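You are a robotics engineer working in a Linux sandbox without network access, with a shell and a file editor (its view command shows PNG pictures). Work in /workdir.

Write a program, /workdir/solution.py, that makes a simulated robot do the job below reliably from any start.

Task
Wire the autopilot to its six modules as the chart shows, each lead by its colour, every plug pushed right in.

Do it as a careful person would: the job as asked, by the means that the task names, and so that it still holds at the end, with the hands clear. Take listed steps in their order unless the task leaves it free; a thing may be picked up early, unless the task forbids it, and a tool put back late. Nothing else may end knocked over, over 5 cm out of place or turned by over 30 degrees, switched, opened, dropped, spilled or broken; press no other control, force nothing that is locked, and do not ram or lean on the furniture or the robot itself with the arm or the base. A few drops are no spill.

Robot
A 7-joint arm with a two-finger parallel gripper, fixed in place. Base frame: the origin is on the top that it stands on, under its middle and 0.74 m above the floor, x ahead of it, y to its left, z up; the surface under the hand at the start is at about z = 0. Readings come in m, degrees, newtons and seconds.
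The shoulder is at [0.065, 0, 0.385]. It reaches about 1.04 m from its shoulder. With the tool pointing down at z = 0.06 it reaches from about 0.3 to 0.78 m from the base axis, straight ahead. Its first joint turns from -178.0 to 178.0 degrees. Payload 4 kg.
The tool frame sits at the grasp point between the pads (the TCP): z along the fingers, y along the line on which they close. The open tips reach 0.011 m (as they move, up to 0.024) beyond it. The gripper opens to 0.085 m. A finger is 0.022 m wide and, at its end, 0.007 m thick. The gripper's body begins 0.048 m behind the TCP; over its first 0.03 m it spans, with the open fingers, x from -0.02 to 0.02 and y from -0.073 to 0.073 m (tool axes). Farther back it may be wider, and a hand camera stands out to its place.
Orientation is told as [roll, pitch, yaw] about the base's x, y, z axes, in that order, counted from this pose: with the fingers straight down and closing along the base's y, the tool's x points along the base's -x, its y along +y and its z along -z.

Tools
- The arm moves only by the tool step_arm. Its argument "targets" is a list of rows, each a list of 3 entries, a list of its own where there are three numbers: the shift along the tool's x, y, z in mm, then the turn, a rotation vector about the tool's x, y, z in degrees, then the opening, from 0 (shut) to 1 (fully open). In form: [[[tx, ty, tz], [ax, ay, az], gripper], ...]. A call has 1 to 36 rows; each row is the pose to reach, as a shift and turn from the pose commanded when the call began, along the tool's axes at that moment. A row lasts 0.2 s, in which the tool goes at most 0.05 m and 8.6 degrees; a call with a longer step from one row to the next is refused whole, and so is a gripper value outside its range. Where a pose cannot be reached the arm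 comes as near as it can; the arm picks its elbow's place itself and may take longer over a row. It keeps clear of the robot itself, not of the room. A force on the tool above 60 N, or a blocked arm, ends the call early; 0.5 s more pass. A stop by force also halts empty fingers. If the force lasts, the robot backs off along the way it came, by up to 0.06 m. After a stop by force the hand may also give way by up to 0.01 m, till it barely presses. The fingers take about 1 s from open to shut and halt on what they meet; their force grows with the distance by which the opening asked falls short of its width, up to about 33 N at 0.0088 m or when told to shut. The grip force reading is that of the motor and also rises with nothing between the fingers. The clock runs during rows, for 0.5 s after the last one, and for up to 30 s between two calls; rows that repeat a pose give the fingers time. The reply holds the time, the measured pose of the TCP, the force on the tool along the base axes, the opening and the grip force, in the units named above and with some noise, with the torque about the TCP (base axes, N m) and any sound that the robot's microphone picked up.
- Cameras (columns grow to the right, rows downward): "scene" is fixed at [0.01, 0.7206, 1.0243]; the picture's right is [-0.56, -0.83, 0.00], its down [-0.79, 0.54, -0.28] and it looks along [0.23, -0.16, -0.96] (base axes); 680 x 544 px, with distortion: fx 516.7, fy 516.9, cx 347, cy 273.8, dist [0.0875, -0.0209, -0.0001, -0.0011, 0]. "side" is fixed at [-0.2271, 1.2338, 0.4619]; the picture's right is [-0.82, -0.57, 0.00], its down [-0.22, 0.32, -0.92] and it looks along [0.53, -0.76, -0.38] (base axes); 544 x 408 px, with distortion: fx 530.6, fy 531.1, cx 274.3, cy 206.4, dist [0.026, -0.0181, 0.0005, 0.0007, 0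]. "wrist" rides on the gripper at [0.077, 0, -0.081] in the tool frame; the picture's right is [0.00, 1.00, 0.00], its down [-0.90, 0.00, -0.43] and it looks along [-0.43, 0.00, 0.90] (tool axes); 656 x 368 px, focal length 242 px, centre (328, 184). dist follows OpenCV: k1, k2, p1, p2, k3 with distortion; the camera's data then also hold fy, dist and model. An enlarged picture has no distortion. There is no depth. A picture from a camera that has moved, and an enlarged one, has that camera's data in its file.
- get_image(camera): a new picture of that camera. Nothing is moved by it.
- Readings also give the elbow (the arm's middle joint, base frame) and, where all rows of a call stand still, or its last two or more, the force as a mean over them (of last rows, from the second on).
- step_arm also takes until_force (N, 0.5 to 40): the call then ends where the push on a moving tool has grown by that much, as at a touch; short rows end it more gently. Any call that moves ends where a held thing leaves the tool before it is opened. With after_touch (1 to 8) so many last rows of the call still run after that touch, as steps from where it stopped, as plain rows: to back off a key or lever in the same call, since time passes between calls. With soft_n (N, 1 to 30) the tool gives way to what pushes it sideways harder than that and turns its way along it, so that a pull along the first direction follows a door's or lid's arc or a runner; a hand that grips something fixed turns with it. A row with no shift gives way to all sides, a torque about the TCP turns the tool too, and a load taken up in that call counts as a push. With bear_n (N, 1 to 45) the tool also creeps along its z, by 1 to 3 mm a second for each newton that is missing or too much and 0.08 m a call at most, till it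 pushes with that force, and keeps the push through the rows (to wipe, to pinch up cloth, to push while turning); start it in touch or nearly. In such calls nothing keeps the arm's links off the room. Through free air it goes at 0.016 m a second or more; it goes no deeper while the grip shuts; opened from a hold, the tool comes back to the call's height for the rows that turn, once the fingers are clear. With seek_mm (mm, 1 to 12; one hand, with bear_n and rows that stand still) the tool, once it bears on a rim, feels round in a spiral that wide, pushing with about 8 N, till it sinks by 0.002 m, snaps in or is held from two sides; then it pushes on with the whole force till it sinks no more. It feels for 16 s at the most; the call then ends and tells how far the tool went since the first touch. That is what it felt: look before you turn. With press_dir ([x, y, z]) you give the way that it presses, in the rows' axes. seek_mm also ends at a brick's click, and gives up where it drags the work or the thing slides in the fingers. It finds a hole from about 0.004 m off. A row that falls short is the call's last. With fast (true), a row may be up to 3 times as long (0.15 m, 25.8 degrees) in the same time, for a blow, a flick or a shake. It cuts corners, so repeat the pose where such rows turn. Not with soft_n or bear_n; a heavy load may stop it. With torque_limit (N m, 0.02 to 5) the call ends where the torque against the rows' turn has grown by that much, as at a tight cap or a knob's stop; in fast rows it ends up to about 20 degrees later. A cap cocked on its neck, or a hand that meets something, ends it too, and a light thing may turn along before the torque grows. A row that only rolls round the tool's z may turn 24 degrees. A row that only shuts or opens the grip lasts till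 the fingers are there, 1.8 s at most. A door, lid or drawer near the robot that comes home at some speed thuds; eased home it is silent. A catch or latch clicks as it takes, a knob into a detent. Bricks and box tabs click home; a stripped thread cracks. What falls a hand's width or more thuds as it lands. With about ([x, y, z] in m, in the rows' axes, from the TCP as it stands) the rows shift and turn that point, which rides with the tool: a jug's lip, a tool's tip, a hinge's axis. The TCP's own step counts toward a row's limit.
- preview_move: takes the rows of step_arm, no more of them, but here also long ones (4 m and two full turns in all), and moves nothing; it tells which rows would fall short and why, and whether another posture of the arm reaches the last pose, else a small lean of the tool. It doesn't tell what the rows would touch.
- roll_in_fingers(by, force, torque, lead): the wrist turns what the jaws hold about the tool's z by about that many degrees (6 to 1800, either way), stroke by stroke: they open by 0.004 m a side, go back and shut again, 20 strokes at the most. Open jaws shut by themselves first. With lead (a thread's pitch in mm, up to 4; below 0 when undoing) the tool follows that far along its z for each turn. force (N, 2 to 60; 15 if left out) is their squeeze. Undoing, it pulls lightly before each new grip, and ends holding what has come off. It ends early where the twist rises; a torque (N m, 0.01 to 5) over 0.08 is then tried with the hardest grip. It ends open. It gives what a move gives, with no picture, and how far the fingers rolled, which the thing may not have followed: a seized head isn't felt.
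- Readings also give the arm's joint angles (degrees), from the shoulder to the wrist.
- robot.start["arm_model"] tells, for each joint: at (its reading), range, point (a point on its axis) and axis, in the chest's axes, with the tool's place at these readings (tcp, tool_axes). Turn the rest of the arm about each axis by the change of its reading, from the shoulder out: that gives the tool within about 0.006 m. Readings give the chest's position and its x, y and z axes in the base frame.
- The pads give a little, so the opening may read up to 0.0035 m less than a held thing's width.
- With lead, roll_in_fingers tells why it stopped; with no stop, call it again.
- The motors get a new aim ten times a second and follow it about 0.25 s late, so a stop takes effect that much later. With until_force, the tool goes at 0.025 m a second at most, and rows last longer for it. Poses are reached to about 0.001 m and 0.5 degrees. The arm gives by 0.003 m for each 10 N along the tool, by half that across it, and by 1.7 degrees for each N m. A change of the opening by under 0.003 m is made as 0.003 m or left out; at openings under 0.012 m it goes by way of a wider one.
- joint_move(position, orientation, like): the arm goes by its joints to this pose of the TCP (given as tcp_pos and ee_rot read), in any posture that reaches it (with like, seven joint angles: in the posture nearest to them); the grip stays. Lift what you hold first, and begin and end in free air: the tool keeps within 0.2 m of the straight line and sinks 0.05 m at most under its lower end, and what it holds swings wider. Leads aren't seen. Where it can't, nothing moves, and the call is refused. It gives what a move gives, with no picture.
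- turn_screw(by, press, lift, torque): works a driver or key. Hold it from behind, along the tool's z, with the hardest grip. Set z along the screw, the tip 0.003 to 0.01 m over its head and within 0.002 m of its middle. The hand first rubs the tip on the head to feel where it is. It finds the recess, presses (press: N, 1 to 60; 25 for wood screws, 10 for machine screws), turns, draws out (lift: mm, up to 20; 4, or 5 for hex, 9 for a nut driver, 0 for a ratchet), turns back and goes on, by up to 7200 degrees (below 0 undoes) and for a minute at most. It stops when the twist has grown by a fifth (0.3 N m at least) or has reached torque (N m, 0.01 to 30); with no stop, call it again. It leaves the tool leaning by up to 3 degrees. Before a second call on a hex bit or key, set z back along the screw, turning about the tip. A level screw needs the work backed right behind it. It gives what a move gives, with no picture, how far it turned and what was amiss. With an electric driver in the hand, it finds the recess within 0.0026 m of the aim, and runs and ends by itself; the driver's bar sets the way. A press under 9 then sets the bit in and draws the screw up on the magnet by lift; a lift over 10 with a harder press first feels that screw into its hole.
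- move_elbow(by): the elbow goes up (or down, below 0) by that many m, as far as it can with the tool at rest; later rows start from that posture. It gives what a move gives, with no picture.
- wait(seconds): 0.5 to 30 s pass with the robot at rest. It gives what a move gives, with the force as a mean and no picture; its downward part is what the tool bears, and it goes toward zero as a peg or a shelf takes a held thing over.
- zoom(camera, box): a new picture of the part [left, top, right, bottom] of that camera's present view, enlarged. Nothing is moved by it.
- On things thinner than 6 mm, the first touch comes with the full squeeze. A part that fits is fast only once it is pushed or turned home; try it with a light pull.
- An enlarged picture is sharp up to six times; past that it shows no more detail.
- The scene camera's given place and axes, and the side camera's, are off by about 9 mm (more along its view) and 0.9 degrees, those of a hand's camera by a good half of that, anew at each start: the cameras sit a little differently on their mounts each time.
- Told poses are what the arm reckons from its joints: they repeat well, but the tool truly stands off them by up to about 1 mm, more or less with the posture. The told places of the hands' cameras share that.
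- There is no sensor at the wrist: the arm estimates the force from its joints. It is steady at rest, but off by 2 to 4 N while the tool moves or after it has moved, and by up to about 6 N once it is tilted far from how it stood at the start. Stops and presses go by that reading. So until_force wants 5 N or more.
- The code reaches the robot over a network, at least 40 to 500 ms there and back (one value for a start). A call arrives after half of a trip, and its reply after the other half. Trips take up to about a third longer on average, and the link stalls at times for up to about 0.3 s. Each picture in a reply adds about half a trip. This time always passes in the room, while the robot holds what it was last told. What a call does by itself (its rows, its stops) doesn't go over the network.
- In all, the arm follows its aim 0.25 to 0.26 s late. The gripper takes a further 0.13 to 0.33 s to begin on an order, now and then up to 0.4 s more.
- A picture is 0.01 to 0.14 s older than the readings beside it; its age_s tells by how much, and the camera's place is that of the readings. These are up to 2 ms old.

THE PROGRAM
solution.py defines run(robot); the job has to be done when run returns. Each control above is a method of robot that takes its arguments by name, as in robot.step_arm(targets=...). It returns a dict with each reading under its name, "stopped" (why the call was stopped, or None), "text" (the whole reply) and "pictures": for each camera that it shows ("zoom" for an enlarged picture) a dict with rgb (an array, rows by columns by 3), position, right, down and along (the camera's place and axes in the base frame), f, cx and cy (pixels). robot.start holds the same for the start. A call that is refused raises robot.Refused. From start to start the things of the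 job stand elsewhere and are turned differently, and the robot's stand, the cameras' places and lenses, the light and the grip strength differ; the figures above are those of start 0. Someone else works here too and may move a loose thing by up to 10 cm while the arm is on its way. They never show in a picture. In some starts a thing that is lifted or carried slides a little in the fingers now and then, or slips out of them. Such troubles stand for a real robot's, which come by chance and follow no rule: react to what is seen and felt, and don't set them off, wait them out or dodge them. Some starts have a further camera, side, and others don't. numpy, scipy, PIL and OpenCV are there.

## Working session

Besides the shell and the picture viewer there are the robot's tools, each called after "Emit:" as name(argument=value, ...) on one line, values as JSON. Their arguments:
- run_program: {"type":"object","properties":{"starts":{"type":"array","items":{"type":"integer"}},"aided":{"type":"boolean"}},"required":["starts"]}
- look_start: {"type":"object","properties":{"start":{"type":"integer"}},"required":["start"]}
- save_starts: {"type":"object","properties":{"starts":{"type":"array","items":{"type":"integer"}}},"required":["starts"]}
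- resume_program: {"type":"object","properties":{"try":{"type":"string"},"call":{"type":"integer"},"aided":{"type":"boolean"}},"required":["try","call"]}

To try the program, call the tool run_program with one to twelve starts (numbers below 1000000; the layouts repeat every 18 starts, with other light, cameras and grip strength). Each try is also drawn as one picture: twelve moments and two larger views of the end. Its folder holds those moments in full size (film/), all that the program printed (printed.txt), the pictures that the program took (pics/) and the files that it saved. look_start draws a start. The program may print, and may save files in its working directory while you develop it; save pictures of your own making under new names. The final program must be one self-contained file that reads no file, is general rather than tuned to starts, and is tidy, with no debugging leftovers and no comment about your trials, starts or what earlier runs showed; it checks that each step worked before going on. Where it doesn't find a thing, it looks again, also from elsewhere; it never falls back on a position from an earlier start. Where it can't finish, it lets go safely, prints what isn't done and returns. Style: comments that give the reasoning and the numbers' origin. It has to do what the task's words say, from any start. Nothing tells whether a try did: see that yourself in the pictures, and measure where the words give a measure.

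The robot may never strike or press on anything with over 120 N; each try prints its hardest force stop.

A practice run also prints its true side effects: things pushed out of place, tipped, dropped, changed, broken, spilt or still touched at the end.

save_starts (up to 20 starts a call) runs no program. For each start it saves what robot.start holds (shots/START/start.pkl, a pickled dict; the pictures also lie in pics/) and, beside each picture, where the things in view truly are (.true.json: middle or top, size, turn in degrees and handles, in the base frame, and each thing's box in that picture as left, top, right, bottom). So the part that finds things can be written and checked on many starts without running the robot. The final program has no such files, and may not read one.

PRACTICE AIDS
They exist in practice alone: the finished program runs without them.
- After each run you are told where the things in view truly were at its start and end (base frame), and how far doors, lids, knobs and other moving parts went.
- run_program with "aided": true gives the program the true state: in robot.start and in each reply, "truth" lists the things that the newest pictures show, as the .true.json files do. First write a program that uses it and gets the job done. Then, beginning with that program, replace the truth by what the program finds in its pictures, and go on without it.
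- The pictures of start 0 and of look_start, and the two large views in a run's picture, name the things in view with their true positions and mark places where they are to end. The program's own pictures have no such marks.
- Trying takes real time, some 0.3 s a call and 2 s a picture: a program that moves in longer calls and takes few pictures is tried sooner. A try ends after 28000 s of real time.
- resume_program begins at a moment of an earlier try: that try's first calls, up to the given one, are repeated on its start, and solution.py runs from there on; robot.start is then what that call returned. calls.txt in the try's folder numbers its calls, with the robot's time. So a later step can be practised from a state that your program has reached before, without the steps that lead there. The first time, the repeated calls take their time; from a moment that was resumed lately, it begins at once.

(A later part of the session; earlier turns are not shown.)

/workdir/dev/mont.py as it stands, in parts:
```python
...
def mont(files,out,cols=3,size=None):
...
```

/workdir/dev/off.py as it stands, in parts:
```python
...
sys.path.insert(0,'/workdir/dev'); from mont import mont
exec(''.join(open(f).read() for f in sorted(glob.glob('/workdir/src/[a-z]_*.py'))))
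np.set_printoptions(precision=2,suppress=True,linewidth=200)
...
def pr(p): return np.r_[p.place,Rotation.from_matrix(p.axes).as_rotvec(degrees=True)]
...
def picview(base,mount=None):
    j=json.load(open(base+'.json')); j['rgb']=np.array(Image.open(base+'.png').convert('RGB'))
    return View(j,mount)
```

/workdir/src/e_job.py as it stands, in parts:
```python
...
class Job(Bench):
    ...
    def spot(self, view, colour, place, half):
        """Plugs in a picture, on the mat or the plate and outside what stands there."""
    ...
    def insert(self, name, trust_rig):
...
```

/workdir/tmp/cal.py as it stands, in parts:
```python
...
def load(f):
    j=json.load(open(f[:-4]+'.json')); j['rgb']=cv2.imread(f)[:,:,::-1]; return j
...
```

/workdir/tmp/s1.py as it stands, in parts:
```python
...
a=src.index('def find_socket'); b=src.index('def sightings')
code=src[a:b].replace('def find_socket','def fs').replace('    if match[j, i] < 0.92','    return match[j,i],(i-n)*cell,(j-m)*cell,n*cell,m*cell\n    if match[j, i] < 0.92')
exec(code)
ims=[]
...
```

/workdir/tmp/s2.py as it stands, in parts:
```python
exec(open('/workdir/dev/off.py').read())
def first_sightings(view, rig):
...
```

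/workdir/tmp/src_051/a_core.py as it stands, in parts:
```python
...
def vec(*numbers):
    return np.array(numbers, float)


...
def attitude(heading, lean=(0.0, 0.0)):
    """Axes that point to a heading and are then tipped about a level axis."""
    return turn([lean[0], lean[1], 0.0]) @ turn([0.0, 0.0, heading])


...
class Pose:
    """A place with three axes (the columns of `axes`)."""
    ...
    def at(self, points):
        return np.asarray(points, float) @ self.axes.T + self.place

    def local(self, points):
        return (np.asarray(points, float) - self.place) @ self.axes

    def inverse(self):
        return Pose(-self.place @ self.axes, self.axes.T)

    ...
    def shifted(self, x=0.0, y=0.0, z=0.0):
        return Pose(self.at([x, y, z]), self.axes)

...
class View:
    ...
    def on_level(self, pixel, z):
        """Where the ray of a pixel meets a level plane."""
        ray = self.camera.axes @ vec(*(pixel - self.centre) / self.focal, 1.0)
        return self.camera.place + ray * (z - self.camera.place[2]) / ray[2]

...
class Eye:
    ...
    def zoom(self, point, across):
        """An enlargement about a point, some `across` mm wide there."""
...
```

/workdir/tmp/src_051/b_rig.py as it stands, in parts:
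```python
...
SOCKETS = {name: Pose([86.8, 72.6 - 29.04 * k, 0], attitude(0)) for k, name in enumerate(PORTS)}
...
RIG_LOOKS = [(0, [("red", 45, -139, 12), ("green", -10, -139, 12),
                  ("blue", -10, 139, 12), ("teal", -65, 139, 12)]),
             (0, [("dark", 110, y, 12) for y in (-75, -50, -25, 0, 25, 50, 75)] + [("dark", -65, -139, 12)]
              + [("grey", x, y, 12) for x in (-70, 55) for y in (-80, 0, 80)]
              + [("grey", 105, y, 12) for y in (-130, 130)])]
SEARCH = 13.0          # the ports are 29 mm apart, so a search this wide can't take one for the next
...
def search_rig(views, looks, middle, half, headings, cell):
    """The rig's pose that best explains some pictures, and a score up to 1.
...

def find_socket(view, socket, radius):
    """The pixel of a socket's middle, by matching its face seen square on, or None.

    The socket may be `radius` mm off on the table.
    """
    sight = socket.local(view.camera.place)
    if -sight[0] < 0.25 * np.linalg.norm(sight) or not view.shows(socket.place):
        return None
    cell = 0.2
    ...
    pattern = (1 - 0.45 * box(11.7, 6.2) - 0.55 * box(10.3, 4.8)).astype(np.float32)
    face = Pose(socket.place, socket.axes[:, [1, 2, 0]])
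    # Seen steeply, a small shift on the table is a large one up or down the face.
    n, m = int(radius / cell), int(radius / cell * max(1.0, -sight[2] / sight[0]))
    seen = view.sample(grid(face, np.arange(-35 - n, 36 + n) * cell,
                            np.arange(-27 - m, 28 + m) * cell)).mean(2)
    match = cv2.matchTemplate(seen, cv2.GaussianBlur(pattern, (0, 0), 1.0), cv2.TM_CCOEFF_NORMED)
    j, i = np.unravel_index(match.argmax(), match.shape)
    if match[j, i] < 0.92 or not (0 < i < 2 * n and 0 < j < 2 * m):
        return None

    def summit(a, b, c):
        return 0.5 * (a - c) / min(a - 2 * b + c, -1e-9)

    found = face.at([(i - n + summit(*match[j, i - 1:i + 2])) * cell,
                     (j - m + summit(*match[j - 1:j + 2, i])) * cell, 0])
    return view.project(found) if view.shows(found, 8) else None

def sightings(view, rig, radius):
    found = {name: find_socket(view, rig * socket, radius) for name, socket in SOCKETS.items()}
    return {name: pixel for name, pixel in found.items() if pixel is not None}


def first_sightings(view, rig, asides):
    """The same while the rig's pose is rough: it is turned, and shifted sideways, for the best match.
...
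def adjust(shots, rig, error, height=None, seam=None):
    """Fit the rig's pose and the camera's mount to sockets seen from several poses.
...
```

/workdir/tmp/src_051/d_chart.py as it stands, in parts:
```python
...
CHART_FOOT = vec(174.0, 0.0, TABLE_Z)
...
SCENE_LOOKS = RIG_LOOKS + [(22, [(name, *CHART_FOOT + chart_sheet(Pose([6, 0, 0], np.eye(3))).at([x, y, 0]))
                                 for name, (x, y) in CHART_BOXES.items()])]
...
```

Emit:
run_program(starts=[213,214,215,216,217,218,219,220,221])

```text
start 213: the program ran to its end; ended at 734 s after 324 calls; force stops 0; side effects: none; picture: runs/051_start213/film.png
truly, at the start (base frame, m): red signal lead middle [0.72, 0.414, 0.011]; red plug middle [0.808, 0.333, 0.014], turned 47.0 degrees; red plug middle [0.632, 0.495, 0.014], turned 47.0 degrees; yellow signal lead middle [0.357, 0.021, 0.011]; yellow plug middle [0.445, -0.06, 0.014], turned 47.0 degrees; yellow plug middle [0.269, 0.103, 0.014], turned 47.0 degrees; blue signal lead middle [0.648, 0.337, 0.011]; blue plug middle [0.737, 0.256, 0.014], turned 47.0 degrees; blue plug middle [0.561, 0.418, 0.014], turned 47.0 degrees; green signal lead middle [0.285, -0.056, 0.011]; green plug middle [0.373, -0.137, 0.014], turned 47.0 degrees; green plug middle [0.198, 0.025, 0.014], turned 47.0 degrees; white signal lead middle [0.321, -0.017, 0.011]; white plug middle [0.409, -0.098, 0.014], turned 47.0 degrees; white plug middle [0.234, 0.064, 0.014], turned 47.0 degrees; purple signal lead middle [0.684, 0.375, 0.011]
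truly, at the end (base frame, m): red signal lead middle [0.538, 0.216, 0.027]; red plug middle [0.572, 0.267, 0.031], turned 136.0 degrees; red plug middle [0.612, 0.177, 0.031], turned -133.0 degrees; yellow signal lead middle [0.508, 0.154, 0.025]; yellow plug middle [0.592, 0.156, 0.031], turned 49.0 degrees; yellow plug middle [0.461, 0.067, 0.031], turned 138.0 degrees; blue signal lead middle [0.474, 0.18, 0.023]; blue plug middle [0.38, 0.141, 0.031], turned -43.0 degrees; blue plug middle [0.572, 0.135, 0.031], turned -131.0 degrees; green signal lead middle [0.5, 0.204, 0.025]; green plug middle [0.553, 0.114, 0.031], turned 48.0 degrees; green plug middle [0.532, 0.305, 0.031], turned -43.0 degrees; white signal lead middle [0.528, 0.171, 0.026]; white plug middle [0.533, 0.092, 0.031], turned 45.0 degrees; white plug middle [0.612, 0.23, 0.031], turned -43.0 degrees; purple signal lead middle [0.471, 0.144, 0.027]
All twelve plugs are home.

start 214: the program ran to its end; ended at 138 s after 91 calls; force stops 0; side effects: none; picture: runs/051_start214/film.png
truly, at the start (base frame, m): red signal lead middle [0.3, 0.82, 0.011]; red plug middle [0.42, 0.82, 0.014], turned 90.0 degrees; red plug middle [0.18, 0.82, 0.014], turned 90.0 degrees; yellow signal lead middle [0.3, 0.285, 0.011]; yellow plug middle [0.42, 0.285, 0.014], turned 90.0 degrees; yellow plug middle [0.18, 0.285, 0.014], turned 90.0 degrees; blue signal lead middle [0.3, 0.714, 0.011]; blue plug middle [0.42, 0.715, 0.014], turned 90.0 degrees; blue plug middle [0.18, 0.715, 0.014], turned 90.0 degrees; green signal lead middle [0.3, 0.179, 0.011]; green plug middle [0.42, 0.18, 0.014], turned 90.0 degrees; green plug middle [0.18, 0.18, 0.014], turned 90.0 degrees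; white signal lead middle [0.3, 0.232, 0.011]; white plug middle [0.42, 0.233, 0.014], turned 90.0 degrees; white plug middle [0.18, 0.233, 0.014], turned 90.0 degrees; purple signal lead middle [0.3, 0.767, 0.011]
truly, at the end (base frame, m): red signal lead middle [0.3, 0.82, 0.011]; red plug middle [0.42, 0.82, 0.014], turned 90.0 degrees; red plug middle [0.18, 0.82, 0.014], turned 90.0 degrees; yellow signal lead middle [0.3, 0.285, 0.011]; yellow plug middle [0.42, 0.285, 0.014], turned 90.0 degrees; yellow plug middle [0.18, 0.285, 0.014], turned 90.0 degrees; blue signal lead middle [0.3, 0.714, 0.011]; blue plug middle [0.42, 0.715, 0.014], turned 90.0 degrees; blue plug middle [0.18, 0.715, 0.014], turned 90.0 degrees; green signal lead middle [0.3, 0.179, 0.011]; green plug middle [0.42, 0.18, 0.014], turned 90.0 degrees; green plug middle [0.18, 0.18, 0.014], turned 90.0 degrees; white signal lead middle [0.3, 0.232, 0.011]; white plug middle [0.42, 0.233, 0.014], turned 90.0 degrees; white plug middle [0.18, 0.233, 0.014], turned 90.0 degrees; purple signal lead middle [0.3, 0.767, 0.011]
Giving up: the rig is nowhere to be seen
Not plugged in: TELEM, RC IN, CAM, I2C, GPS port, MOTOR, GPS, MODEM, RANGE, RECEIVER, ESC, CAMERA

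start 215: the program ran to its end; ended at 638 s after 355 calls; force stops 0; side effects: none; picture: runs/051_start215/film.png
truly, at the start (base frame, m): red signal lead middle [0.3, 0.82, 0.011]; red plug middle [0.419, 0.82, 0.014], turned 90.0 degrees; red plug middle [0.18, 0.82, 0.014], turned 90.0 degrees; yellow signal lead middle [0.3, 0.285, 0.011]; yellow plug middle [0.419, 0.285, 0.014], turned 90.0 degrees; yellow plug middle [0.18, 0.285, 0.014], turned 90.0 degrees; blue signal lead middle [0.3, 0.715, 0.011]; blue plug middle [0.419, 0.715, 0.014], turned 90.0 degrees; blue plug middle [0.18, 0.715, 0.014], turned 90.0 degrees; green signal lead middle [0.3, 0.18, 0.011]; green plug middle [0.419, 0.18, 0.014], turned 90.0 degrees; green plug middle [0.18, 0.18, 0.014], turned 90.0 degrees; white signal lead middle [0.3, 0.233, 0.011]; white plug middle [0.419, 0.233, 0.014], turned 90.0 degrees; white plug middle [0.18, 0.233, 0.014], turned 90.0 degrees; purple signal lead middle [0.3, 0.767, 0.011]
truly, at the end (base frame, m): red signal lead middle [0.302, 0.55, 0.028]; red plug middle [0.291, 0.611, 0.031], turned -180.0 degrees; red plug middle [0.381, 0.573, 0.031], turned -90.0 degrees; yellow signal lead middle [0.32, 0.484, 0.025]; yellow plug middle [0.381, 0.543, 0.031], turned 91.0 degrees; yellow plug middle [0.346, 0.389, 0.031], turned -180.0 degrees; blue signal lead middle [0.278, 0.481, 0.023]; blue plug middle [0.236, 0.388, 0.031], turned 0.0 degrees; blue plug middle [0.381, 0.514, 0.031], turned -89.0 degrees; green signal lead middle [0.281, 0.515, 0.024]; green plug middle [0.381, 0.485, 0.031], turned 90.0 degrees; green plug middle [0.236, 0.611, 0.031], turned 0.0 degrees; white signal lead middle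 [0.324, 0.511, 0.026]; white plug middle [0.381, 0.457, 0.031], turned 89.0 degrees; white plug middle [0.346, 0.611, 0.031], turned 0.0 degrees; purple signal lead middle [0.3, 0.451, 0.027]
TELEM: the plug lies awkwardly, so it is laid afresh first
All twelve plugs are home.

start 216: the program ran to its end; ended at 632 s after 369 calls; force stops 0; side effects: none; picture: runs/051_start216/film.png
truly, at the start (base frame, m): red signal lead middle [0.271, 0.829, 0.011]; red plug middle [0.391, 0.833, 0.014], turned 92.0 degrees; red plug middle [0.152, 0.825, 0.014], turned 92.0 degrees; yellow signal lead middle [0.291, 0.294, 0.011]; yellow plug middle [0.41, 0.299, 0.014], turned 92.0 degrees; yellow plug middle [0.171, 0.29, 0.014], turned 92.0 degrees; blue signal lead middle [0.275, 0.723, 0.011]; blue plug middle [0.395, 0.728, 0.014], turned 92.0 degrees; blue plug middle [0.156, 0.72, 0.014], turned 92.0 degrees; green signal lead middle [0.294, 0.189, 0.011]; green plug middle [0.414, 0.194, 0.014], turned 92.0 degrees; green plug middle [0.175, 0.185, 0.014], turned 92.0 degrees; white signal lead middle [0.292, 0.242, 0.011]; white plug middle [0.412, 0.247, 0.014], turned 92.0 degrees; white plug middle [0.173, 0.238, 0.014], turned 92.0 degrees; purple signal lead middle [0.273, 0.776, 0.011]
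truly, at the end (base frame, m): red signal lead middle [0.278, 0.563, 0.03]; red plug middle [0.27, 0.621, 0.031], turned -178.0 degrees; red plug middle [0.361, 0.584, 0.031], turned -87.0 degrees; yellow signal lead middle [0.303, 0.494, 0.025]; yellow plug middle [0.362, 0.555, 0.031], turned 94.0 degrees; yellow plug middle [0.333, 0.4, 0.031], turned -178.0 degrees; blue signal lead middle [0.262, 0.49, 0.023]; blue plug middle [0.223, 0.396, 0.031], turned 2.0 degrees; blue plug middle [0.363, 0.527, 0.031], turned -87.0 degrees; green signal lead middle [0.264, 0.524, 0.025]; green plug middle [0.365, 0.498, 0.031], turned 92.0 degrees; green plug middle [0.215, 0.618, 0.031], turned 2.0 degrees; white signal lead middle [0.306, 0.521, 0.026]; white plug middle [0.366, 0.469, 0.031], turned 91.0 degrees; white plug middle [0.325, 0.622, 0.031], turned 2.0 degrees; purple signal lead middle [0.285, 0.461, 0.027]
TELEM: the plug lies awkwardly, so it is laid afresh first
All twelve plugs are home.

start 217: the program ran to its end; ended at 587 s after 321 calls; force stops 0; side effects: none; picture: runs/051_start217/film.png
truly, at the start (base frame, m): red signal lead middle [0.747, 0.33, 0.011]; red plug middle [0.832, 0.245, 0.014], turned 45.0 degrees; red plug middle [0.663, 0.414, 0.014], turned 45.0 degrees; yellow signal lead middle [0.369, -0.048, 0.011]; yellow plug middle [0.454, -0.133, 0.014], turned 45.0 degrees; yellow plug middle [0.285, 0.036, 0.014], turned 45.0 degrees; blue signal lead middle [0.673, 0.255, 0.011]; blue plug middle [0.758, 0.171, 0.014], turned 45.0 degrees; blue plug middle [0.589, 0.34, 0.014], turned 45.0 degrees; green signal lead middle [0.295, -0.123, 0.011]; green plug middle [0.38, -0.207, 0.014],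 turned 45.0 degrees; green plug middle [0.211, -0.038, 0.014], turned 45.0 degrees; white signal lead middle [0.332, -0.086, 0.011]; white plug middle [0.417, -0.17, 0.014], turned 45.0 degrees; white plug middle [0.248, -0.001, 0.014], turned 45.0 degrees; purple signal lead middle [0.71, 0.292, 0.011]
truly, at the end (base frame, m): red signal lead middle [0.557, 0.139, 0.026]; red plug middle [0.593, 0.189, 0.031], turned 133.0 degrees; red plug middle [0.63, 0.098, 0.031], turned -135.0 degrees; yellow signal lead middle [0.525, 0.079, 0.024]; yellow plug middle [0.609, 0.077, 0.031], turned 46.0 degrees; yellow plug middle [0.475, -0.007, 0.031], turned 135.0 degrees; blue signal lead middle [0.492, 0.106, 0.023]; blue plug middle [0.589, 0.057, 0.031], turned 45.0 degrees; blue plug middle [0.397, 0.07, 0.031], turned 136.0 degrees; green signal lead middle [0.519, 0.128, 0.025]; green plug middle [0.569, 0.036, 0.031], turned 45.0 degrees; green plug middle [0.555, 0.228, 0.031], turned -45.0 degrees; white signal lead middle [0.546, 0.095, 0.026]; white plug middle [0.548, 0.016, 0.031], turned 44.0 degrees; white plug middle [0.633, 0.15, 0.031], turned -45.0 degrees; purple signal lead middle [0.488, 0.07, 0.027]
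All twelve plugs are home.

start 218: the program ran to its end; ended at 602 s after 324 calls; force stops 0; side effects: none; picture: runs/051_start218/film.png
truly, at the start (base frame, m): red signal lead middle [0.293, 0.757, 0.011]; red plug middle [0.412, 0.759, 0.014], turned 91.0 degrees; red plug middle [0.173, 0.756, 0.014], turned 91.0 degrees; yellow signal lead middle [0.299, 0.223, 0.011]; yellow plug middle [0.418, 0.224, 0.014], turned 91.0 degrees; yellow plug middle [0.179, 0.221, 0.014], turned 91.0 degrees; blue signal lead middle [0.294, 0.652, 0.011]; blue plug middle [0.413, 0.654, 0.014], turned 91.0 degrees; blue plug middle [0.174, 0.651, 0.014], turned 91.0 degrees; green signal lead middle [0.3, 0.117, 0.011]; green plug middle [0.42, 0.119, 0.014], turned 91.0 degrees; green plug middle [0.181, 0.116, 0.014], turned 91.0 degrees; white signal lead middle [0.299, 0.17, 0.011]; white plug middle [0.419, 0.172, 0.014], turned 91.0 degrees; white plug middle [0.18, 0.169, 0.014], turned 91.0 degrees; purple signal lead middle [0.293, 0.705, 0.011]
truly, at the end (base frame, m): red signal lead middle [0.298, 0.489, 0.029]; red plug middle [0.286, 0.549, 0.031], turned -179.0 degrees; red plug middle [0.377, 0.511, 0.031], turned -89.0 degrees; yellow signal lead middle [0.318, 0.422, 0.024]; yellow plug middle [0.378, 0.482, 0.031], turned 92.0 degrees; yellow plug middle [0.344, 0.327, 0.031], turned -179.0 degrees; blue signal lead middle [0.275, 0.418, 0.023]; blue plug middle [0.235, 0.325, 0.031], turned 1.0 degrees; blue plug middle [0.378, 0.453, 0.031], turned -88.0 degrees; green signal lead middle [0.278, 0.452, 0.025]; green plug middle [0.379, 0.424, 0.031], turned 91.0 degrees; green plug middle [0.232, 0.548, 0.031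], turned 1.0 degrees; white signal lead middle [0.321, 0.449, 0.026]; white plug middle [0.379, 0.395, 0.031], turned 89.0 degrees; white plug middle [0.341, 0.549, 0.031], turned 1.0 degrees; purple signal lead middle [0.298, 0.39, 0.027]
All twelve plugs are home.

start 219: the program ran to its end; ended at 598 s after 326 calls; force stops 0; side effects: none; picture: runs/051_start219/film.png
truly, at the start (base frame, m): red signal lead middle [0.289, 0.762, 0.011]; red plug middle [0.408, 0.764, 0.014], turned 91.0 degrees; red plug middle [0.169, 0.761, 0.014], turned 91.0 degrees; yellow signal lead middle [0.297, 0.228, 0.011]; yellow plug middle [0.416, 0.229, 0.014], turned 91.0 degrees; yellow plug middle [0.177, 0.226, 0.014], turned 91.0 degrees; blue signal lead middle [0.29, 0.657, 0.011]; blue plug middle [0.41, 0.659, 0.014], turned 91.0 degrees; blue plug middle [0.171, 0.656, 0.014], turned 91.0 degrees; green signal lead middle [0.298, 0.122, 0.011]; green plug middle [0.418, 0.124, 0.014], turned 91.0 degrees; green plug middle [0.179, 0.121, 0.014], turned 91.0 degrees; white signal lead middle [0.297, 0.175, 0.011]; white plug middle [0.417, 0.177, 0.014], turned 91.0 degrees; white plug middle [0.178, 0.174, 0.014], turned 91.0 degrees; purple signal lead middle [0.29, 0.71, 0.011]
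truly, at the end (base frame, m): red signal lead middle [0.294, 0.493, 0.027]; red plug middle [0.283, 0.554, 0.031], turned 179.0 degrees; red plug middle [0.374, 0.517, 0.031], turned -88.0 degrees; yellow signal lead middle [0.314, 0.428, 0.025]; yellow plug middle [0.374, 0.488, 0.031], turned 92.0 degrees; yellow plug middle [0.341, 0.332, 0.031], turned -179.0 degrees; blue signal lead middle [0.272, 0.424, 0.023]; blue plug middle [0.231, 0.331, 0.031], turned 1.0 degrees; blue plug middle [0.375, 0.459, 0.031], turned -89.0 degrees; green signal lead middle [0.274, 0.458, 0.025]; green plug middle [0.375, 0.43, 0.031], turned 91.0 degrees; green plug middle [0.228, 0.554, 0.031], turned 1.0 degrees; white signal lead middle [0.318, 0.454, 0.026]; white plug middle [0.376, 0.401, 0.031], turned 91.0 degrees; white plug middle [0.338, 0.555, 0.031], turned 1.0 degrees; purple signal lead middle [0.295, 0.395, 0.027]
All twelve plugs are home.

start 220: the program ran to its end; ended at 632 s after 321 calls; force stops 0; side effects: none; picture: runs/051_start220/film.png
truly, at the start (base frame, m): red signal lead middle [0.3, 0.72, 0.011]; red plug middle [0.42, 0.72, 0.014], turned 90.0 degrees; red plug middle [0.18, 0.72, 0.014], turned 90.0 degrees; yellow signal lead middle [0.3, 0.185, 0.011]; yellow plug middle [0.42, 0.185, 0.014], turned 90.0 degrees; yellow plug middle [0.18, 0.185, 0.014], turned 90.0 degrees; blue signal lead middle [0.3, 0.614, 0.011]; blue plug middle [0.42, 0.615, 0.014], turned 90.0 degrees; blue plug middle [0.18, 0.615, 0.014], turned 90.0 degrees; green signal lead middle [0.3, 0.079, 0.011]; green plug middle [0.42, 0.08, 0.014], turned 90.0 degrees; green plug middle [0.18, 0.08, 0.014], turned 90.0 degrees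; white signal lead middle [0.3, 0.132, 0.011]; white plug middle [0.42, 0.133, 0.014], turned 90.0 degrees; white plug middle [0.18, 0.133, 0.014], turned 90.0 degrees; purple signal lead middle [0.3, 0.667, 0.011]
truly, at the end (base frame, m): red signal lead middle [0.301, 0.45, 0.028]; red plug middle [0.291, 0.511, 0.031], turned 180.0 degrees; red plug middle [0.382, 0.473, 0.031], turned -90.0 degrees; yellow signal lead middle [0.32, 0.385, 0.024]; yellow plug middle [0.382, 0.443, 0.031], turned 92.0 degrees; yellow plug middle [0.346, 0.289, 0.031], turned -177.0 degrees; blue signal lead middle [0.278, 0.38, 0.023]; blue plug middle [0.382, 0.414, 0.031], turned 91.0 degrees; blue plug middle [0.236, 0.288, 0.031], turned -179.0 degrees; green signal lead middle [0.281, 0.415, 0.025]; green plug middle [0.382, 0.385, 0.031], turned 91.0 degrees; green plug middle [0.236, 0.511, 0.031], turned 0.0 degrees; white signal lead middle [0.325, 0.41, 0.026]; white plug middle [0.382, 0.356, 0.031], turned 89.0 degrees; white plug middle [0.346, 0.511, 0.031], turned 0.0 degrees; purple signal lead middle [0.301, 0.352, 0.027]
All twelve plugs are home.

start 221: the program ran to its end; ended at 397 s after 180 calls; force stops 0; side effects: none; picture: runs/051_start221/film.png
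truly, at the start (base frame, m): red signal lead middle [0.3, 0.77, 0.011]; red plug middle [0.42, 0.77, 0.014], turned 90.0 degrees; red plug middle [0.18, 0.77, 0.014], turned 90.0 degrees; yellow signal lead middle [0.3, 0.235, 0.011]; yellow plug middle [0.42, 0.235, 0.014], turned 90.0 degrees; yellow plug middle [0.18, 0.235, 0.014], turned 90.0 degrees; blue signal lead middle [0.3, 0.664, 0.011]; blue plug middle [0.42, 0.665, 0.014], turned 90.0 degrees; blue plug middle [0.18, 0.665, 0.014], turned 90.0 degrees; green signal lead middle [0.3, 0.129, 0.011]; green plug middle [0.42, 0.13, 0.014], turned 90.0 degrees; green plug middle [0.18, 0.13, 0.014], turned 90.0 degrees; white signal lead middle [0.3, 0.182, 0.011]; white plug middle [0.42, 0.183, 0.014], turned 90.0 degrees; white plug middle [0.18, 0.183, 0.014], turned 90.0 degrees; purple signal lead middle [0.3, 0.717, 0.011]
truly, at the end (base frame, m): red signal lead middle [0.3, 0.77, 0.011]; red plug middle [0.42, 0.77, 0.014], turned 90.0 degrees; red plug middle [0.181, 0.77, 0.014], turned 90.0 degrees; yellow signal lead middle [0.32, 0.435, 0.025]; yellow plug middle [0.381, 0.493, 0.031], turned 91.0 degrees; yellow plug middle [0.346, 0.338, 0.031], turned -180.0 degrees; blue signal lead middle [0.277, 0.43, 0.023]; blue plug middle [0.236, 0.338, 0.031], turned 0.0 degrees; blue plug middle [0.38, 0.464, 0.031], turned -87.0 degrees; green signal lead middle [0.281, 0.465, 0.025]; green plug middle [0.381, 0.435, 0.031], turned 90.0 degrees; green plug middle [0.236, 0.561, 0.031], turned 0.0 degrees; white signal lead middle [0.3, 0.182, 0.011]; white plug middle [0.419, 0.183, 0.014], turned 90.0 degrees; white plug middle [0.18, 0.183, 0.014], turned 90.0 degrees; purple signal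 lead middle [0.3, 0.717, 0.011]
GPS port: the arm fell short of its goal
Giving up: row 1 steps farther than a row can; nothing moved
Not plugged in: TELEM, GPS port, MOTOR, GPS, MODEM, ESC
```

```bash
cd /workdir; for s in 214 221; do echo == $s; awk '{printf "%s:%s:%s(%.1f) ", $1,$2,substr($4,1,4),$2-p; p=$2} END{print ""}' runs/051_start$s/calls.txt | fold -w 200 | tail -8; done; ls runs/051_start214/pics | grep png | tr '\n' ' '; echo; ls runs/051_start221/pics | grep png | tail -12 | tr '\n' ' '; tail -5 runs/051_start221/calls.txt
```

```text
== 214
 13:18.1:step(4.0) 14:18.2:zoom(0.1) 15:22.1:step(3.9) 16:22.3:get_(0.2) 17:22.4:get_(0.1) 18:27.3:step(4.9) 19:27.4:get_(0.1) 20:29.6:step(2.2) 21:29.7:zoom(0.1) 22:33.8:step(4.1) 23:33.9:zoom(0.1) 2
4:36.2:step(2.3) 25:36.4:zoom(0.2) 26:38.6:step(2.2) 27:38.7:zoom(0.1) 28:41.9:step(3.2) 29:42.0:zoom(0.1) 30:46.1:step(4.1) 31:46.2:get_(0.1) 32:46.4:get_(0.2) 33:49.5:step(3.1) 34:49.6:get_(0.1) 35:
51.0:step(1.4) 36:51.2:zoom(0.2) 37:54.4:step(3.2) 38:54.5:zoom(0.1) 39:56.9:step(2.4) 40:57.0:zoom(0.1) 41:59.2:step(2.2) 42:59.3:zoom(0.1) 43:63.2:step(3.9) 44:63.4:zoom(0.2) 45:70.2:step(6.8) 46:70
.3:get_(0.1) 47:70.5:get_(0.2) 48:74.7:step(4.2) 49:74.8:get_(0.1) 50:76.3:step(1.5) 51:76.4:zoom(0.1) 52:79.9:step(3.5) 53:80.1:zoom(0.2) 54:82.4:step(2.3) 55:82.5:zoom(0.1) 56:84.1:step(1.6) 57:84.2
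:zoom(0.1) 58:87.4:step(3.2) 59:87.6:zoom(0.2) 60:92.1:step(4.5) 61:92.3:get_(0.2) 62:92.5:get_(0.2) 63:98.3:step(5.8) 64:98.4:get_(0.1) 65:99.8:step(1.4) 66:100.0:zoom(0.2) 67:103.3:step(3.3) 68:103.
5:zoom(0.2) 69:105.1:step(1.6) 70:105.2:zoom(0.1) 71:106.6:step(1.4) 72:106.7:zoom(0.1) 73:110.0:step(3.3) 74:110.2:zoom(0.2) 75:115.5:step(5.3) 76:115.7:get_(0.2) 77:115.9:get_(0.2) 78:122.2:step(6.3
) 79:122.4:get_(0.2) 80:123.8:step(1.4) 81:124.0:zoom(0.2) 82:127.3:step(3.3) 83:127.5:zoom(0.2) 84:129.8:step(2.3) 85:130.0:zoom(0.2) 86:131.4:step(1.4) 87:131.5:zoom(0.1) 88:134.7:step(3.2) 89:134.9
:zoom(0.2) 90:136.3:step(1.4) 91:137.7:step(1.4) 
== 221
8:step(1.0) 110:203.4:step(4.6) 111:204.8:step(1.4) 112:206.4:step(1.6) 113:211.7:step(5.3) 114:215.2:step(3.5) 115:215.4:get_(0.2) 116:217.7:zoom(2.3) 117:218.3:zoom(0.6) 118:221.4:step(3.1) 119:221.
7:zoom(0.3) 120:223.8:step(2.1) 121:224.0:zoom(0.2) 122:226.7:step(2.7) 123:228.3:step(1.6) 124:229.2:step(0.9) 125:230.8:step(1.6) 126:234.0:step(3.2) 127:236.3:step(2.3) 128:242.1:step(5.8) 129:242.
3:zoom(0.2) 130:242.9:zoom(0.6) 131:245.1:step(2.2) 132:246.2:step(1.1) 133:253.0:step(6.8) 134:254.6:step(1.6) 135:256.0:step(1.4) 136:261.1:step(5.1) 137:261.3:zoom(0.2) 138:263.4:step(2.1) 139:263.
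5:zoom(0.1) 140:264.9:step(1.4) 141:265.1:zoom(0.2) 142:267.7:step(2.6) 143:269.4:step(1.7) 144:270.5:step(1.1) 145:271.9:step(1.4) 146:276.4:step(4.5) 147:276.6:zoom(0.2) 148:277.1:zoom(0.5) 149:278.
9:step(1.8) 150:280.0:step(1.1) 151:285.6:step(5.6) 152:286.9:step(1.3) 153:288.3:step(1.4) 154:292.0:step(3.7) 155:292.2:get_(0.2) 156:295.4:zoom(3.2) 157:298.4:zoom(3.0) 158:302.1:zoom(3.7) 159:305.
1:zoom(3.0) 160:313.7:step(8.6) 161:317.1:step(3.4) 162:317.3:zoom(0.2) 163:318.6:step(1.3) 164:318.9:zoom(0.3) 165:335.7:step(16.8) 166:335.9:zoom(0.2) 167:361.9:step(26.0) 168:362.1:zoom(0.2) 169:36
3.4:step(1.3) 170:363.6:zoom(0.2) 171:379.6:step(16.0) 172:379.8:zoom(0.2) 173:383.4:step(3.6) 174:386.0:step(2.6) 175:387.2:step(1.2) 176:388.7:step(1.5) 177:393.5:step(4.8) 178:394.9:step(1.4) 179:3
96.4:step(1.5) 
000_scene.png 000_side.png 000_wrist.png 001_scene.png 002_wrist.png 004_wrist.png 007_zoom.png 009_zoom.png 012_zoom.png 014_zoom.png 017_zoom.png 019_scene.png 020_wrist.png 022_wrist.png 025_zoom.png 028_zoom.png 030_zoom.png 032_zoom.png 035_zoom.png 037_scene.png 038_wrist.png 040_wrist.png 042_zoom.png 045_zoom.png 047_zoom.png 049_zoom.png 052_zoom.png 055_scene.png 056_wrist.png 058_wrist.png 061_zoom.png 063_zoom.png 066_zoom.png 068_zoom.png 071_zoom.png 073_scene.png 074_wrist.png 077_wrist.png 079_zoom.png 081_zoom.png 084_zoom.png 086_zoom.png 089_zoom.png 091_scene.png 092_wrist.png 095_wrist.png 097_zoom.png 099_zoom.png 102_zoom.png 104_zoom.png 106_zoom.png 
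179_zoom.png 187_wrist.png 188_zoom.png 189_zoom.png 190_zoom.png 192_zoom.png 195_zoom.png 198_zoom.png 201_zoom.png 204_zoom.png 206_zoom.png 208_zoom.png 175 387.2 s step_arm
176 388.7 s step_arm
177 393.5 s step_arm
178 394.9 s step_arm
179 396.4 s step_arm
```

View /workdir/runs/051_start221/film.png

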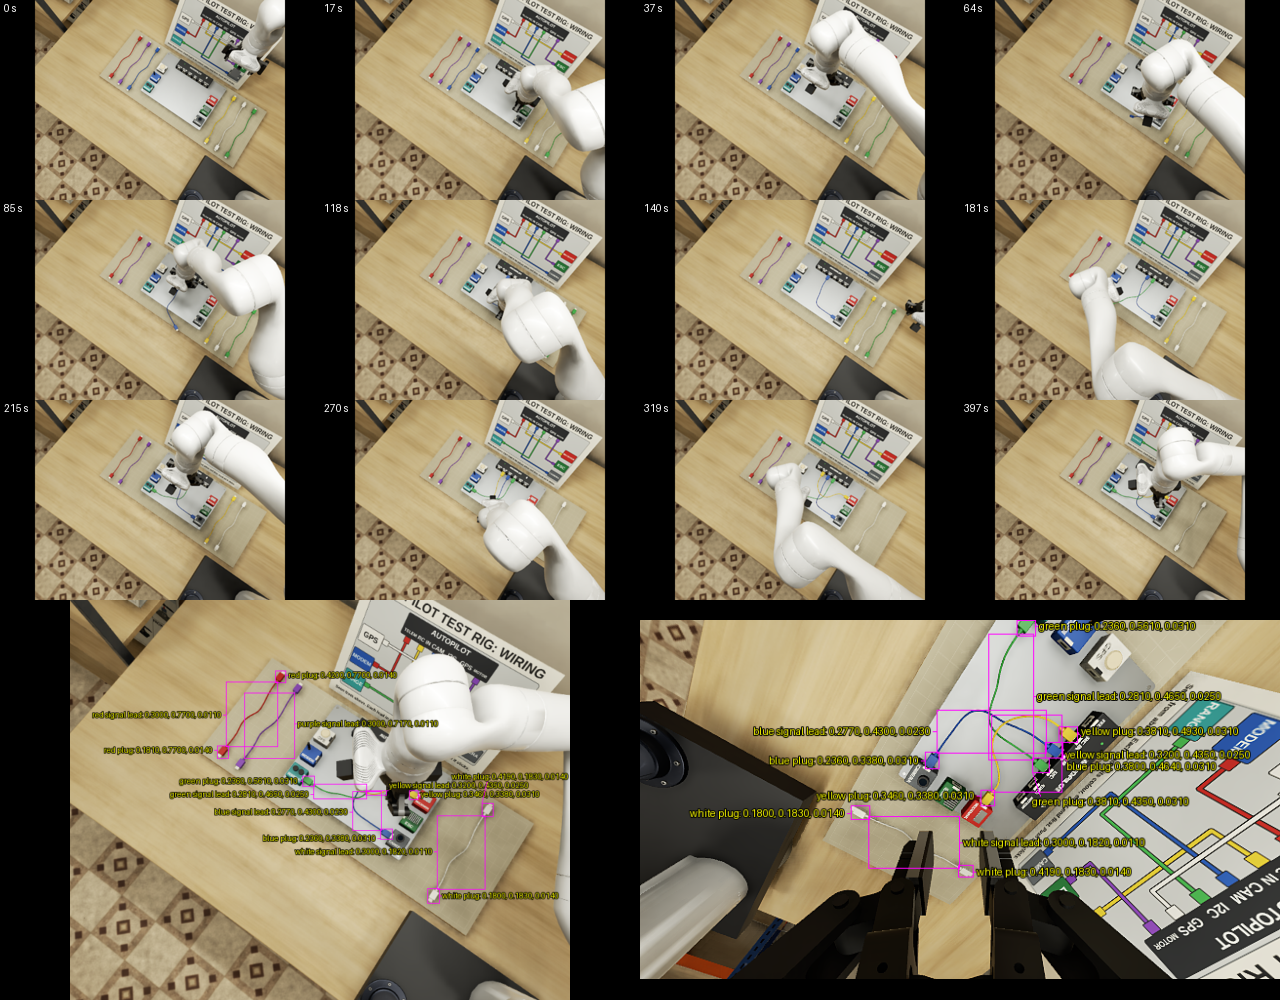

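```bash
cd /workdir && cat > tmp/mp.py <<'EOF'
import sys,glob,cv2,json
import numpy as np
sys.path.insert(0,'/workdir/dev'); from mont import mont
run=sys.argv[1]; lo,hi=int(sys.argv[2]),int(sys.argv[3]); ims=[]
for f in sorted(glob.glob(f'/workdir/runs/{run}/pics/*.png')):
    n=int(f.split('/')[-1][:3])
    if lo<=n<=hi:
        j=json.load(open(f[:-4]+'.json')); im=cv2.resize(cv2.imread(f),(492,276),interpolation=cv2.INTER_AREA)
        cv2.putText(im,f.split('/')[-1][:-4]+' '+str(np.round(1000*np.array(j['position'])).astype(int)),(4,20),0,.6,(255,0,255),2); ims.append(im)
mont(ims,sys.argv[4] if len(sys.argv)>4 else '/workdir/tmp/m.png',3); print(len(ims))
EOF
python3 tmp/mp.py 051_start221 187 210 tmp/m.png; python3 tmp/mp.py 051_start214 4 17 tmp/m2.png
```

```text
11
6
```

View /workdir/tmp/m.png

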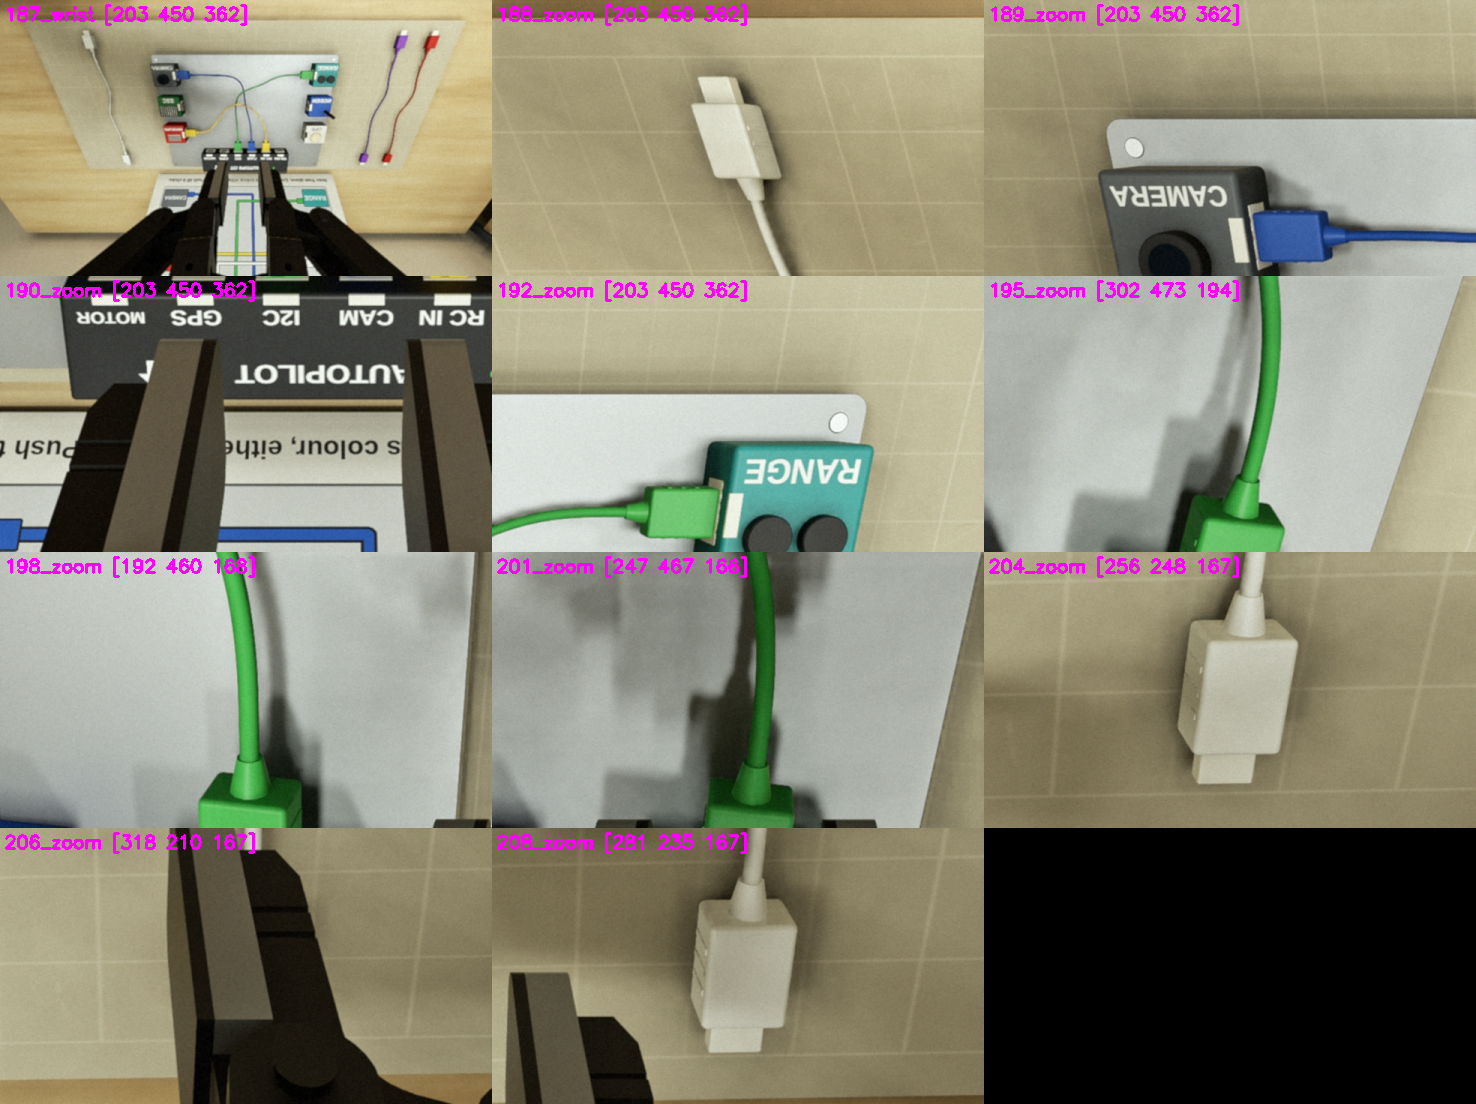

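View /workdir/tmp/m2.png

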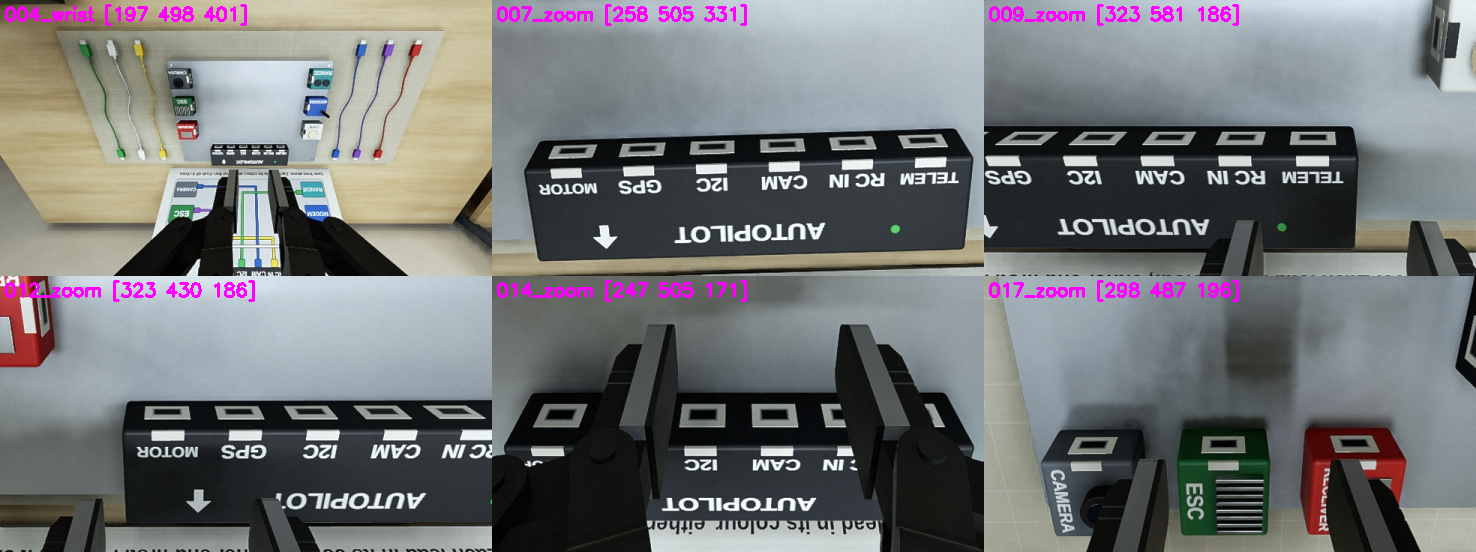

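```bash
cd /workdir && cat > tmp/s3.py <<'EOF'
exec(open('/workdir/dev/off.py').read())
def log(*a): pass
src=''.join(open(f).read() for f in sorted(glob.glob('/workdir/src/[a-z]_*.py')))
a=src.index('def find_socket'); b=src.index('def sightings')
exec(src[a:b].replace('def find_socket','def fs').replace('    if match[j, i] < 0.92','    return match[j,i],(i-n)*cell,(j-m)*cell,n*cell,m*cell\n    if match[j, i] < 0.92'))
R='runs/051_start214/pics/'
g,s=search_rig([picview(R+'001_scene'),picview(R+'002_wrist')],SCENE_LOOKS,vec(300,0,0),700,np.arange(0,360,4),6.0); print(pr(g),s)
rig,s=search_rig([picview(R+'004_wrist')],RIG_LOOKS,g.place,150,g.heading+np.arange(-30,31),3.0); print(pr(rig),s)
shots=[]; err=np.zeros(6)
for k in ('007','009','012','014','017'):
    v=picview(R+k+'_zoom',err)
    print(k,{n:np.round(fs(v,rig*SOCKETS[n],13.0),2) for n in SOCKETS if fs(v,rig*SOCKETS[n],13.0) is not None})
    seen=sightings(v,rig,SEARCH) if shots else first_sightings(v,rig,[0,-10,10])
    if seen:
        shots.append((v,seen)); rig,err=adjust(shots,rig,err)
    print('  ',list(seen),pr(rig),err)
EOF
python3 tmp/s3.py
```

```text
[294. 498.  30.   0.   0.   0.] 0.774849016678982
[304. 505.  30.   0.   0.  -2.] 0.6797607645471087
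007 {'TELEM': array([ 0.96,  1.8 ,  3.6 , 13.  , 29.2 ]), 'RC IN': array([ 0.95,  2.  ,  5.8 , 13.  , 29.2 ]), 'CAM': array([ 0.95,  2.8 ,  8.  , 13.  , 29.2 ]), 'I2C': array([ 0.94,  4.  , 10.2 , 13.  , 29.2 ]), 'GPS port': array([ 0.92,  5.8 , 12.2 , 13.  , 29.2 ]), 'MOTOR': array([ 0.91,  7.8 , 14.4 , 13.  , 29.2 ])}
   ['TELEM', 'RC IN', 'CAM', 'I2C', 'GPS port', 'MOTOR'] [309.42 505.2   27.6    0.     0.    -0.03] [-0.01  0.07 -1.54 -0.01 -0.04  0.01]
009 {'TELEM': array([ 0.99,  0.2 , -1.6 , 13.  , 27.8 ]), 'RC IN': array([ 0.99,  0.  , -1.6 , 13.  , 27.8 ]), 'CAM': array([ 0.99, -0.2 , -1.6 , 13.  , 27.8 ]), 'I2C': array([ 0.99, -0.4 , -1.4 , 13.  , 27.8 ]), 'GPS port': array([ 0.99, -0.6 , -1.4 , 13.  , 27.8 ]), 'GPS': array([ 0.96,  0.4 ,  0.4 , 13.  , 49.  ])}
   ['TELEM', 'RC IN', 'CAM', 'I2C', 'GPS port', 'GPS'] [308.94 505.22  26.39   0.     0.     0.06] [-0.12 -0.02 -0.88  0.13  0.   -0.09]
012 {'RC IN': array([ 0.99,  0.8 , -0.8 , 13.  , 28.4 ]), 'CAM': array([ 1. ,  0.6, -0.8, 13. , 28.4]), 'I2C': array([ 0.99,  0.4 , -0.8 , 13.  , 28.4 ]), 'GPS port': array([ 0.98,  0.2 , -0.6 , 13.  , 28.4 ]), 'MOTOR': array([ 0.99,  0.2 , -0.6 , 13.  , 28.4 ])}
   ['RC IN', 'CAM', 'I2C', 'GPS port', 'MOTOR'] [308.41 505.26  26.1    0.     0.    -0.04] [-0.21 -0.32 -0.78  0.18 -0.01  0.01]
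014 {'TELEM': array([ 0.63, 11.  , -9.4 , 13.  , 13.  ]), 'RC IN': array([ 0.59, -7.6 , -9.2 , 13.  , 13.  ]), 'CAM': array([ 1. ,  0.2,  0. , 13. , 13. ]), 'I2C': array([ 1. ,  0.2,  0. , 13. , 13. ]), 'GPS port': array([  0.38,  -9.2 , -13.  ,  13.  ,  13.  ]), 'MOTOR': array([ 1. ,  0.2,  0. , 13. , 13. ])}
   ['CAM', 'I2C', 'MOTOR'] [308.17 505.29  26.27   0.     0.    -0.07] [-0.25 -0.51 -1.06  0.17 -0.02  0.04]
017 {'RECEIVER': array([ 0.9, -8.6, 20.2, 13. , 22. ]), 'ESC': array([ 0.88, -2.4 , 20.2 , 13.  , 22.  ]), 'CAMERA': array([ 0.89,  4.  , 20.4 , 13.  , 22.  ])}
   [] [308.17 505.29  26.27   0.     0.    -0.07] [-0.25 -0.51 -1.06  0.17 -0.02  0.04]
```

```bash
cd /workdir && grep -l "def taken_up" dev/*; grep -h -A16 "def taken_up" dev/* | head -30; grep -h " rig \[" runs/0[2-5]*/log.txt | sed 's/.*\] \[\(.*\)\] .*/\1/' | python3 -c "
import sys,numpy as np
a=np.unique(np.array([l.split() for l in sys.stdin if len(l.split())==6],float).round(1),axis=0); np.set_printoptions(precision=2,suppress=True); print(len(a),a.std(0),abs(a).max(0))"
cat > tmp/s4.py <<'EOF'
exec(open('/workdir/dev/off.py').read())
def log(*a): print(*a) if 0 else None
def dump(*a,**k): pass
R='runs/051_start221/pics/'
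shots=[]; err=np.zeros(6); rig=Pose([300,450,30.6],attitude(0))
zs=sorted(glob.glob(R+'*zoom.png'))[:5]
for f in zs:
    v=picview(f[:-4],err); seen=sightings(v,rig,SEARCH) if shots else first_sightings(v,rig,[0,-10,10])
    shots.append((v,seen)); rig,err=adjust(shots,rig,err)
rig,err=adjust(shots,rig,err,30.6); print(pr(rig),err)
j=Job.__new__(Job); j.rig=rig; j.level=30.6; j.chart=rig.shifted(*CHART_FOOT); j.seated=set()
for s,p in j.spot(picview(R+'187_wrist',err),'white',rig.at([-20,0,0]),480): print(round(s,2),pr(rig.inverse()*p).round())
for k in ('188','189','190','192'):
    v=picview(R+k+'_zoom',err); c=v.on_level(np.array(v.rgb.shape[1::-1])/2,14.)
    print(k,rig.local(c).round(),[(round(s,2),pr(rig.inverse()*p).round()) for s,p in j.spot(v,'white',c,75)])
EOF
python3 tmp/s4.py
```

```text
dev/model.py
def taken_up(robot,rig,error,chart,seated,opening=22):
    job=resumed(robot,Pose(rig[:3],attitude(rig[3])),error,opening)
    job.level=rig[2]; job.chart=job.rig.shifted(*chart,-27.8); job.calibrated=True; job.wiring=WIRING; job.seated=set(seated)
    return job
49 [2.39 3.2  6.59 0.34 0.32 0.29] [ 5.1  8.3 15.3  0.9  0.8  0.7]
[299.87 450.31  30.6    0.     0.    -0.04] [ 2.76 -0.39 -4.21  0.31 -0.28 -0.02]Traceback (most recent call last):
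  File "/workdir/tmp/s4.py", line 12, in <module>
    for s,p in j.spot(picview(R+'187_wrist',err),'white',rig.at([-20,0,0]),480): print(round(s,2),pr(rig.inverse()*p).round())
               ~~~~~~^^^^^^^^^^^^^^^^^^^^^^^^^^^^^^^^^^^^^^^^^^^^^^^^^^^^^^^^^^
  File "<string>", line 1027, in spot
NameError: name 'vd' is not defined. Did you mean: 'v'?
```

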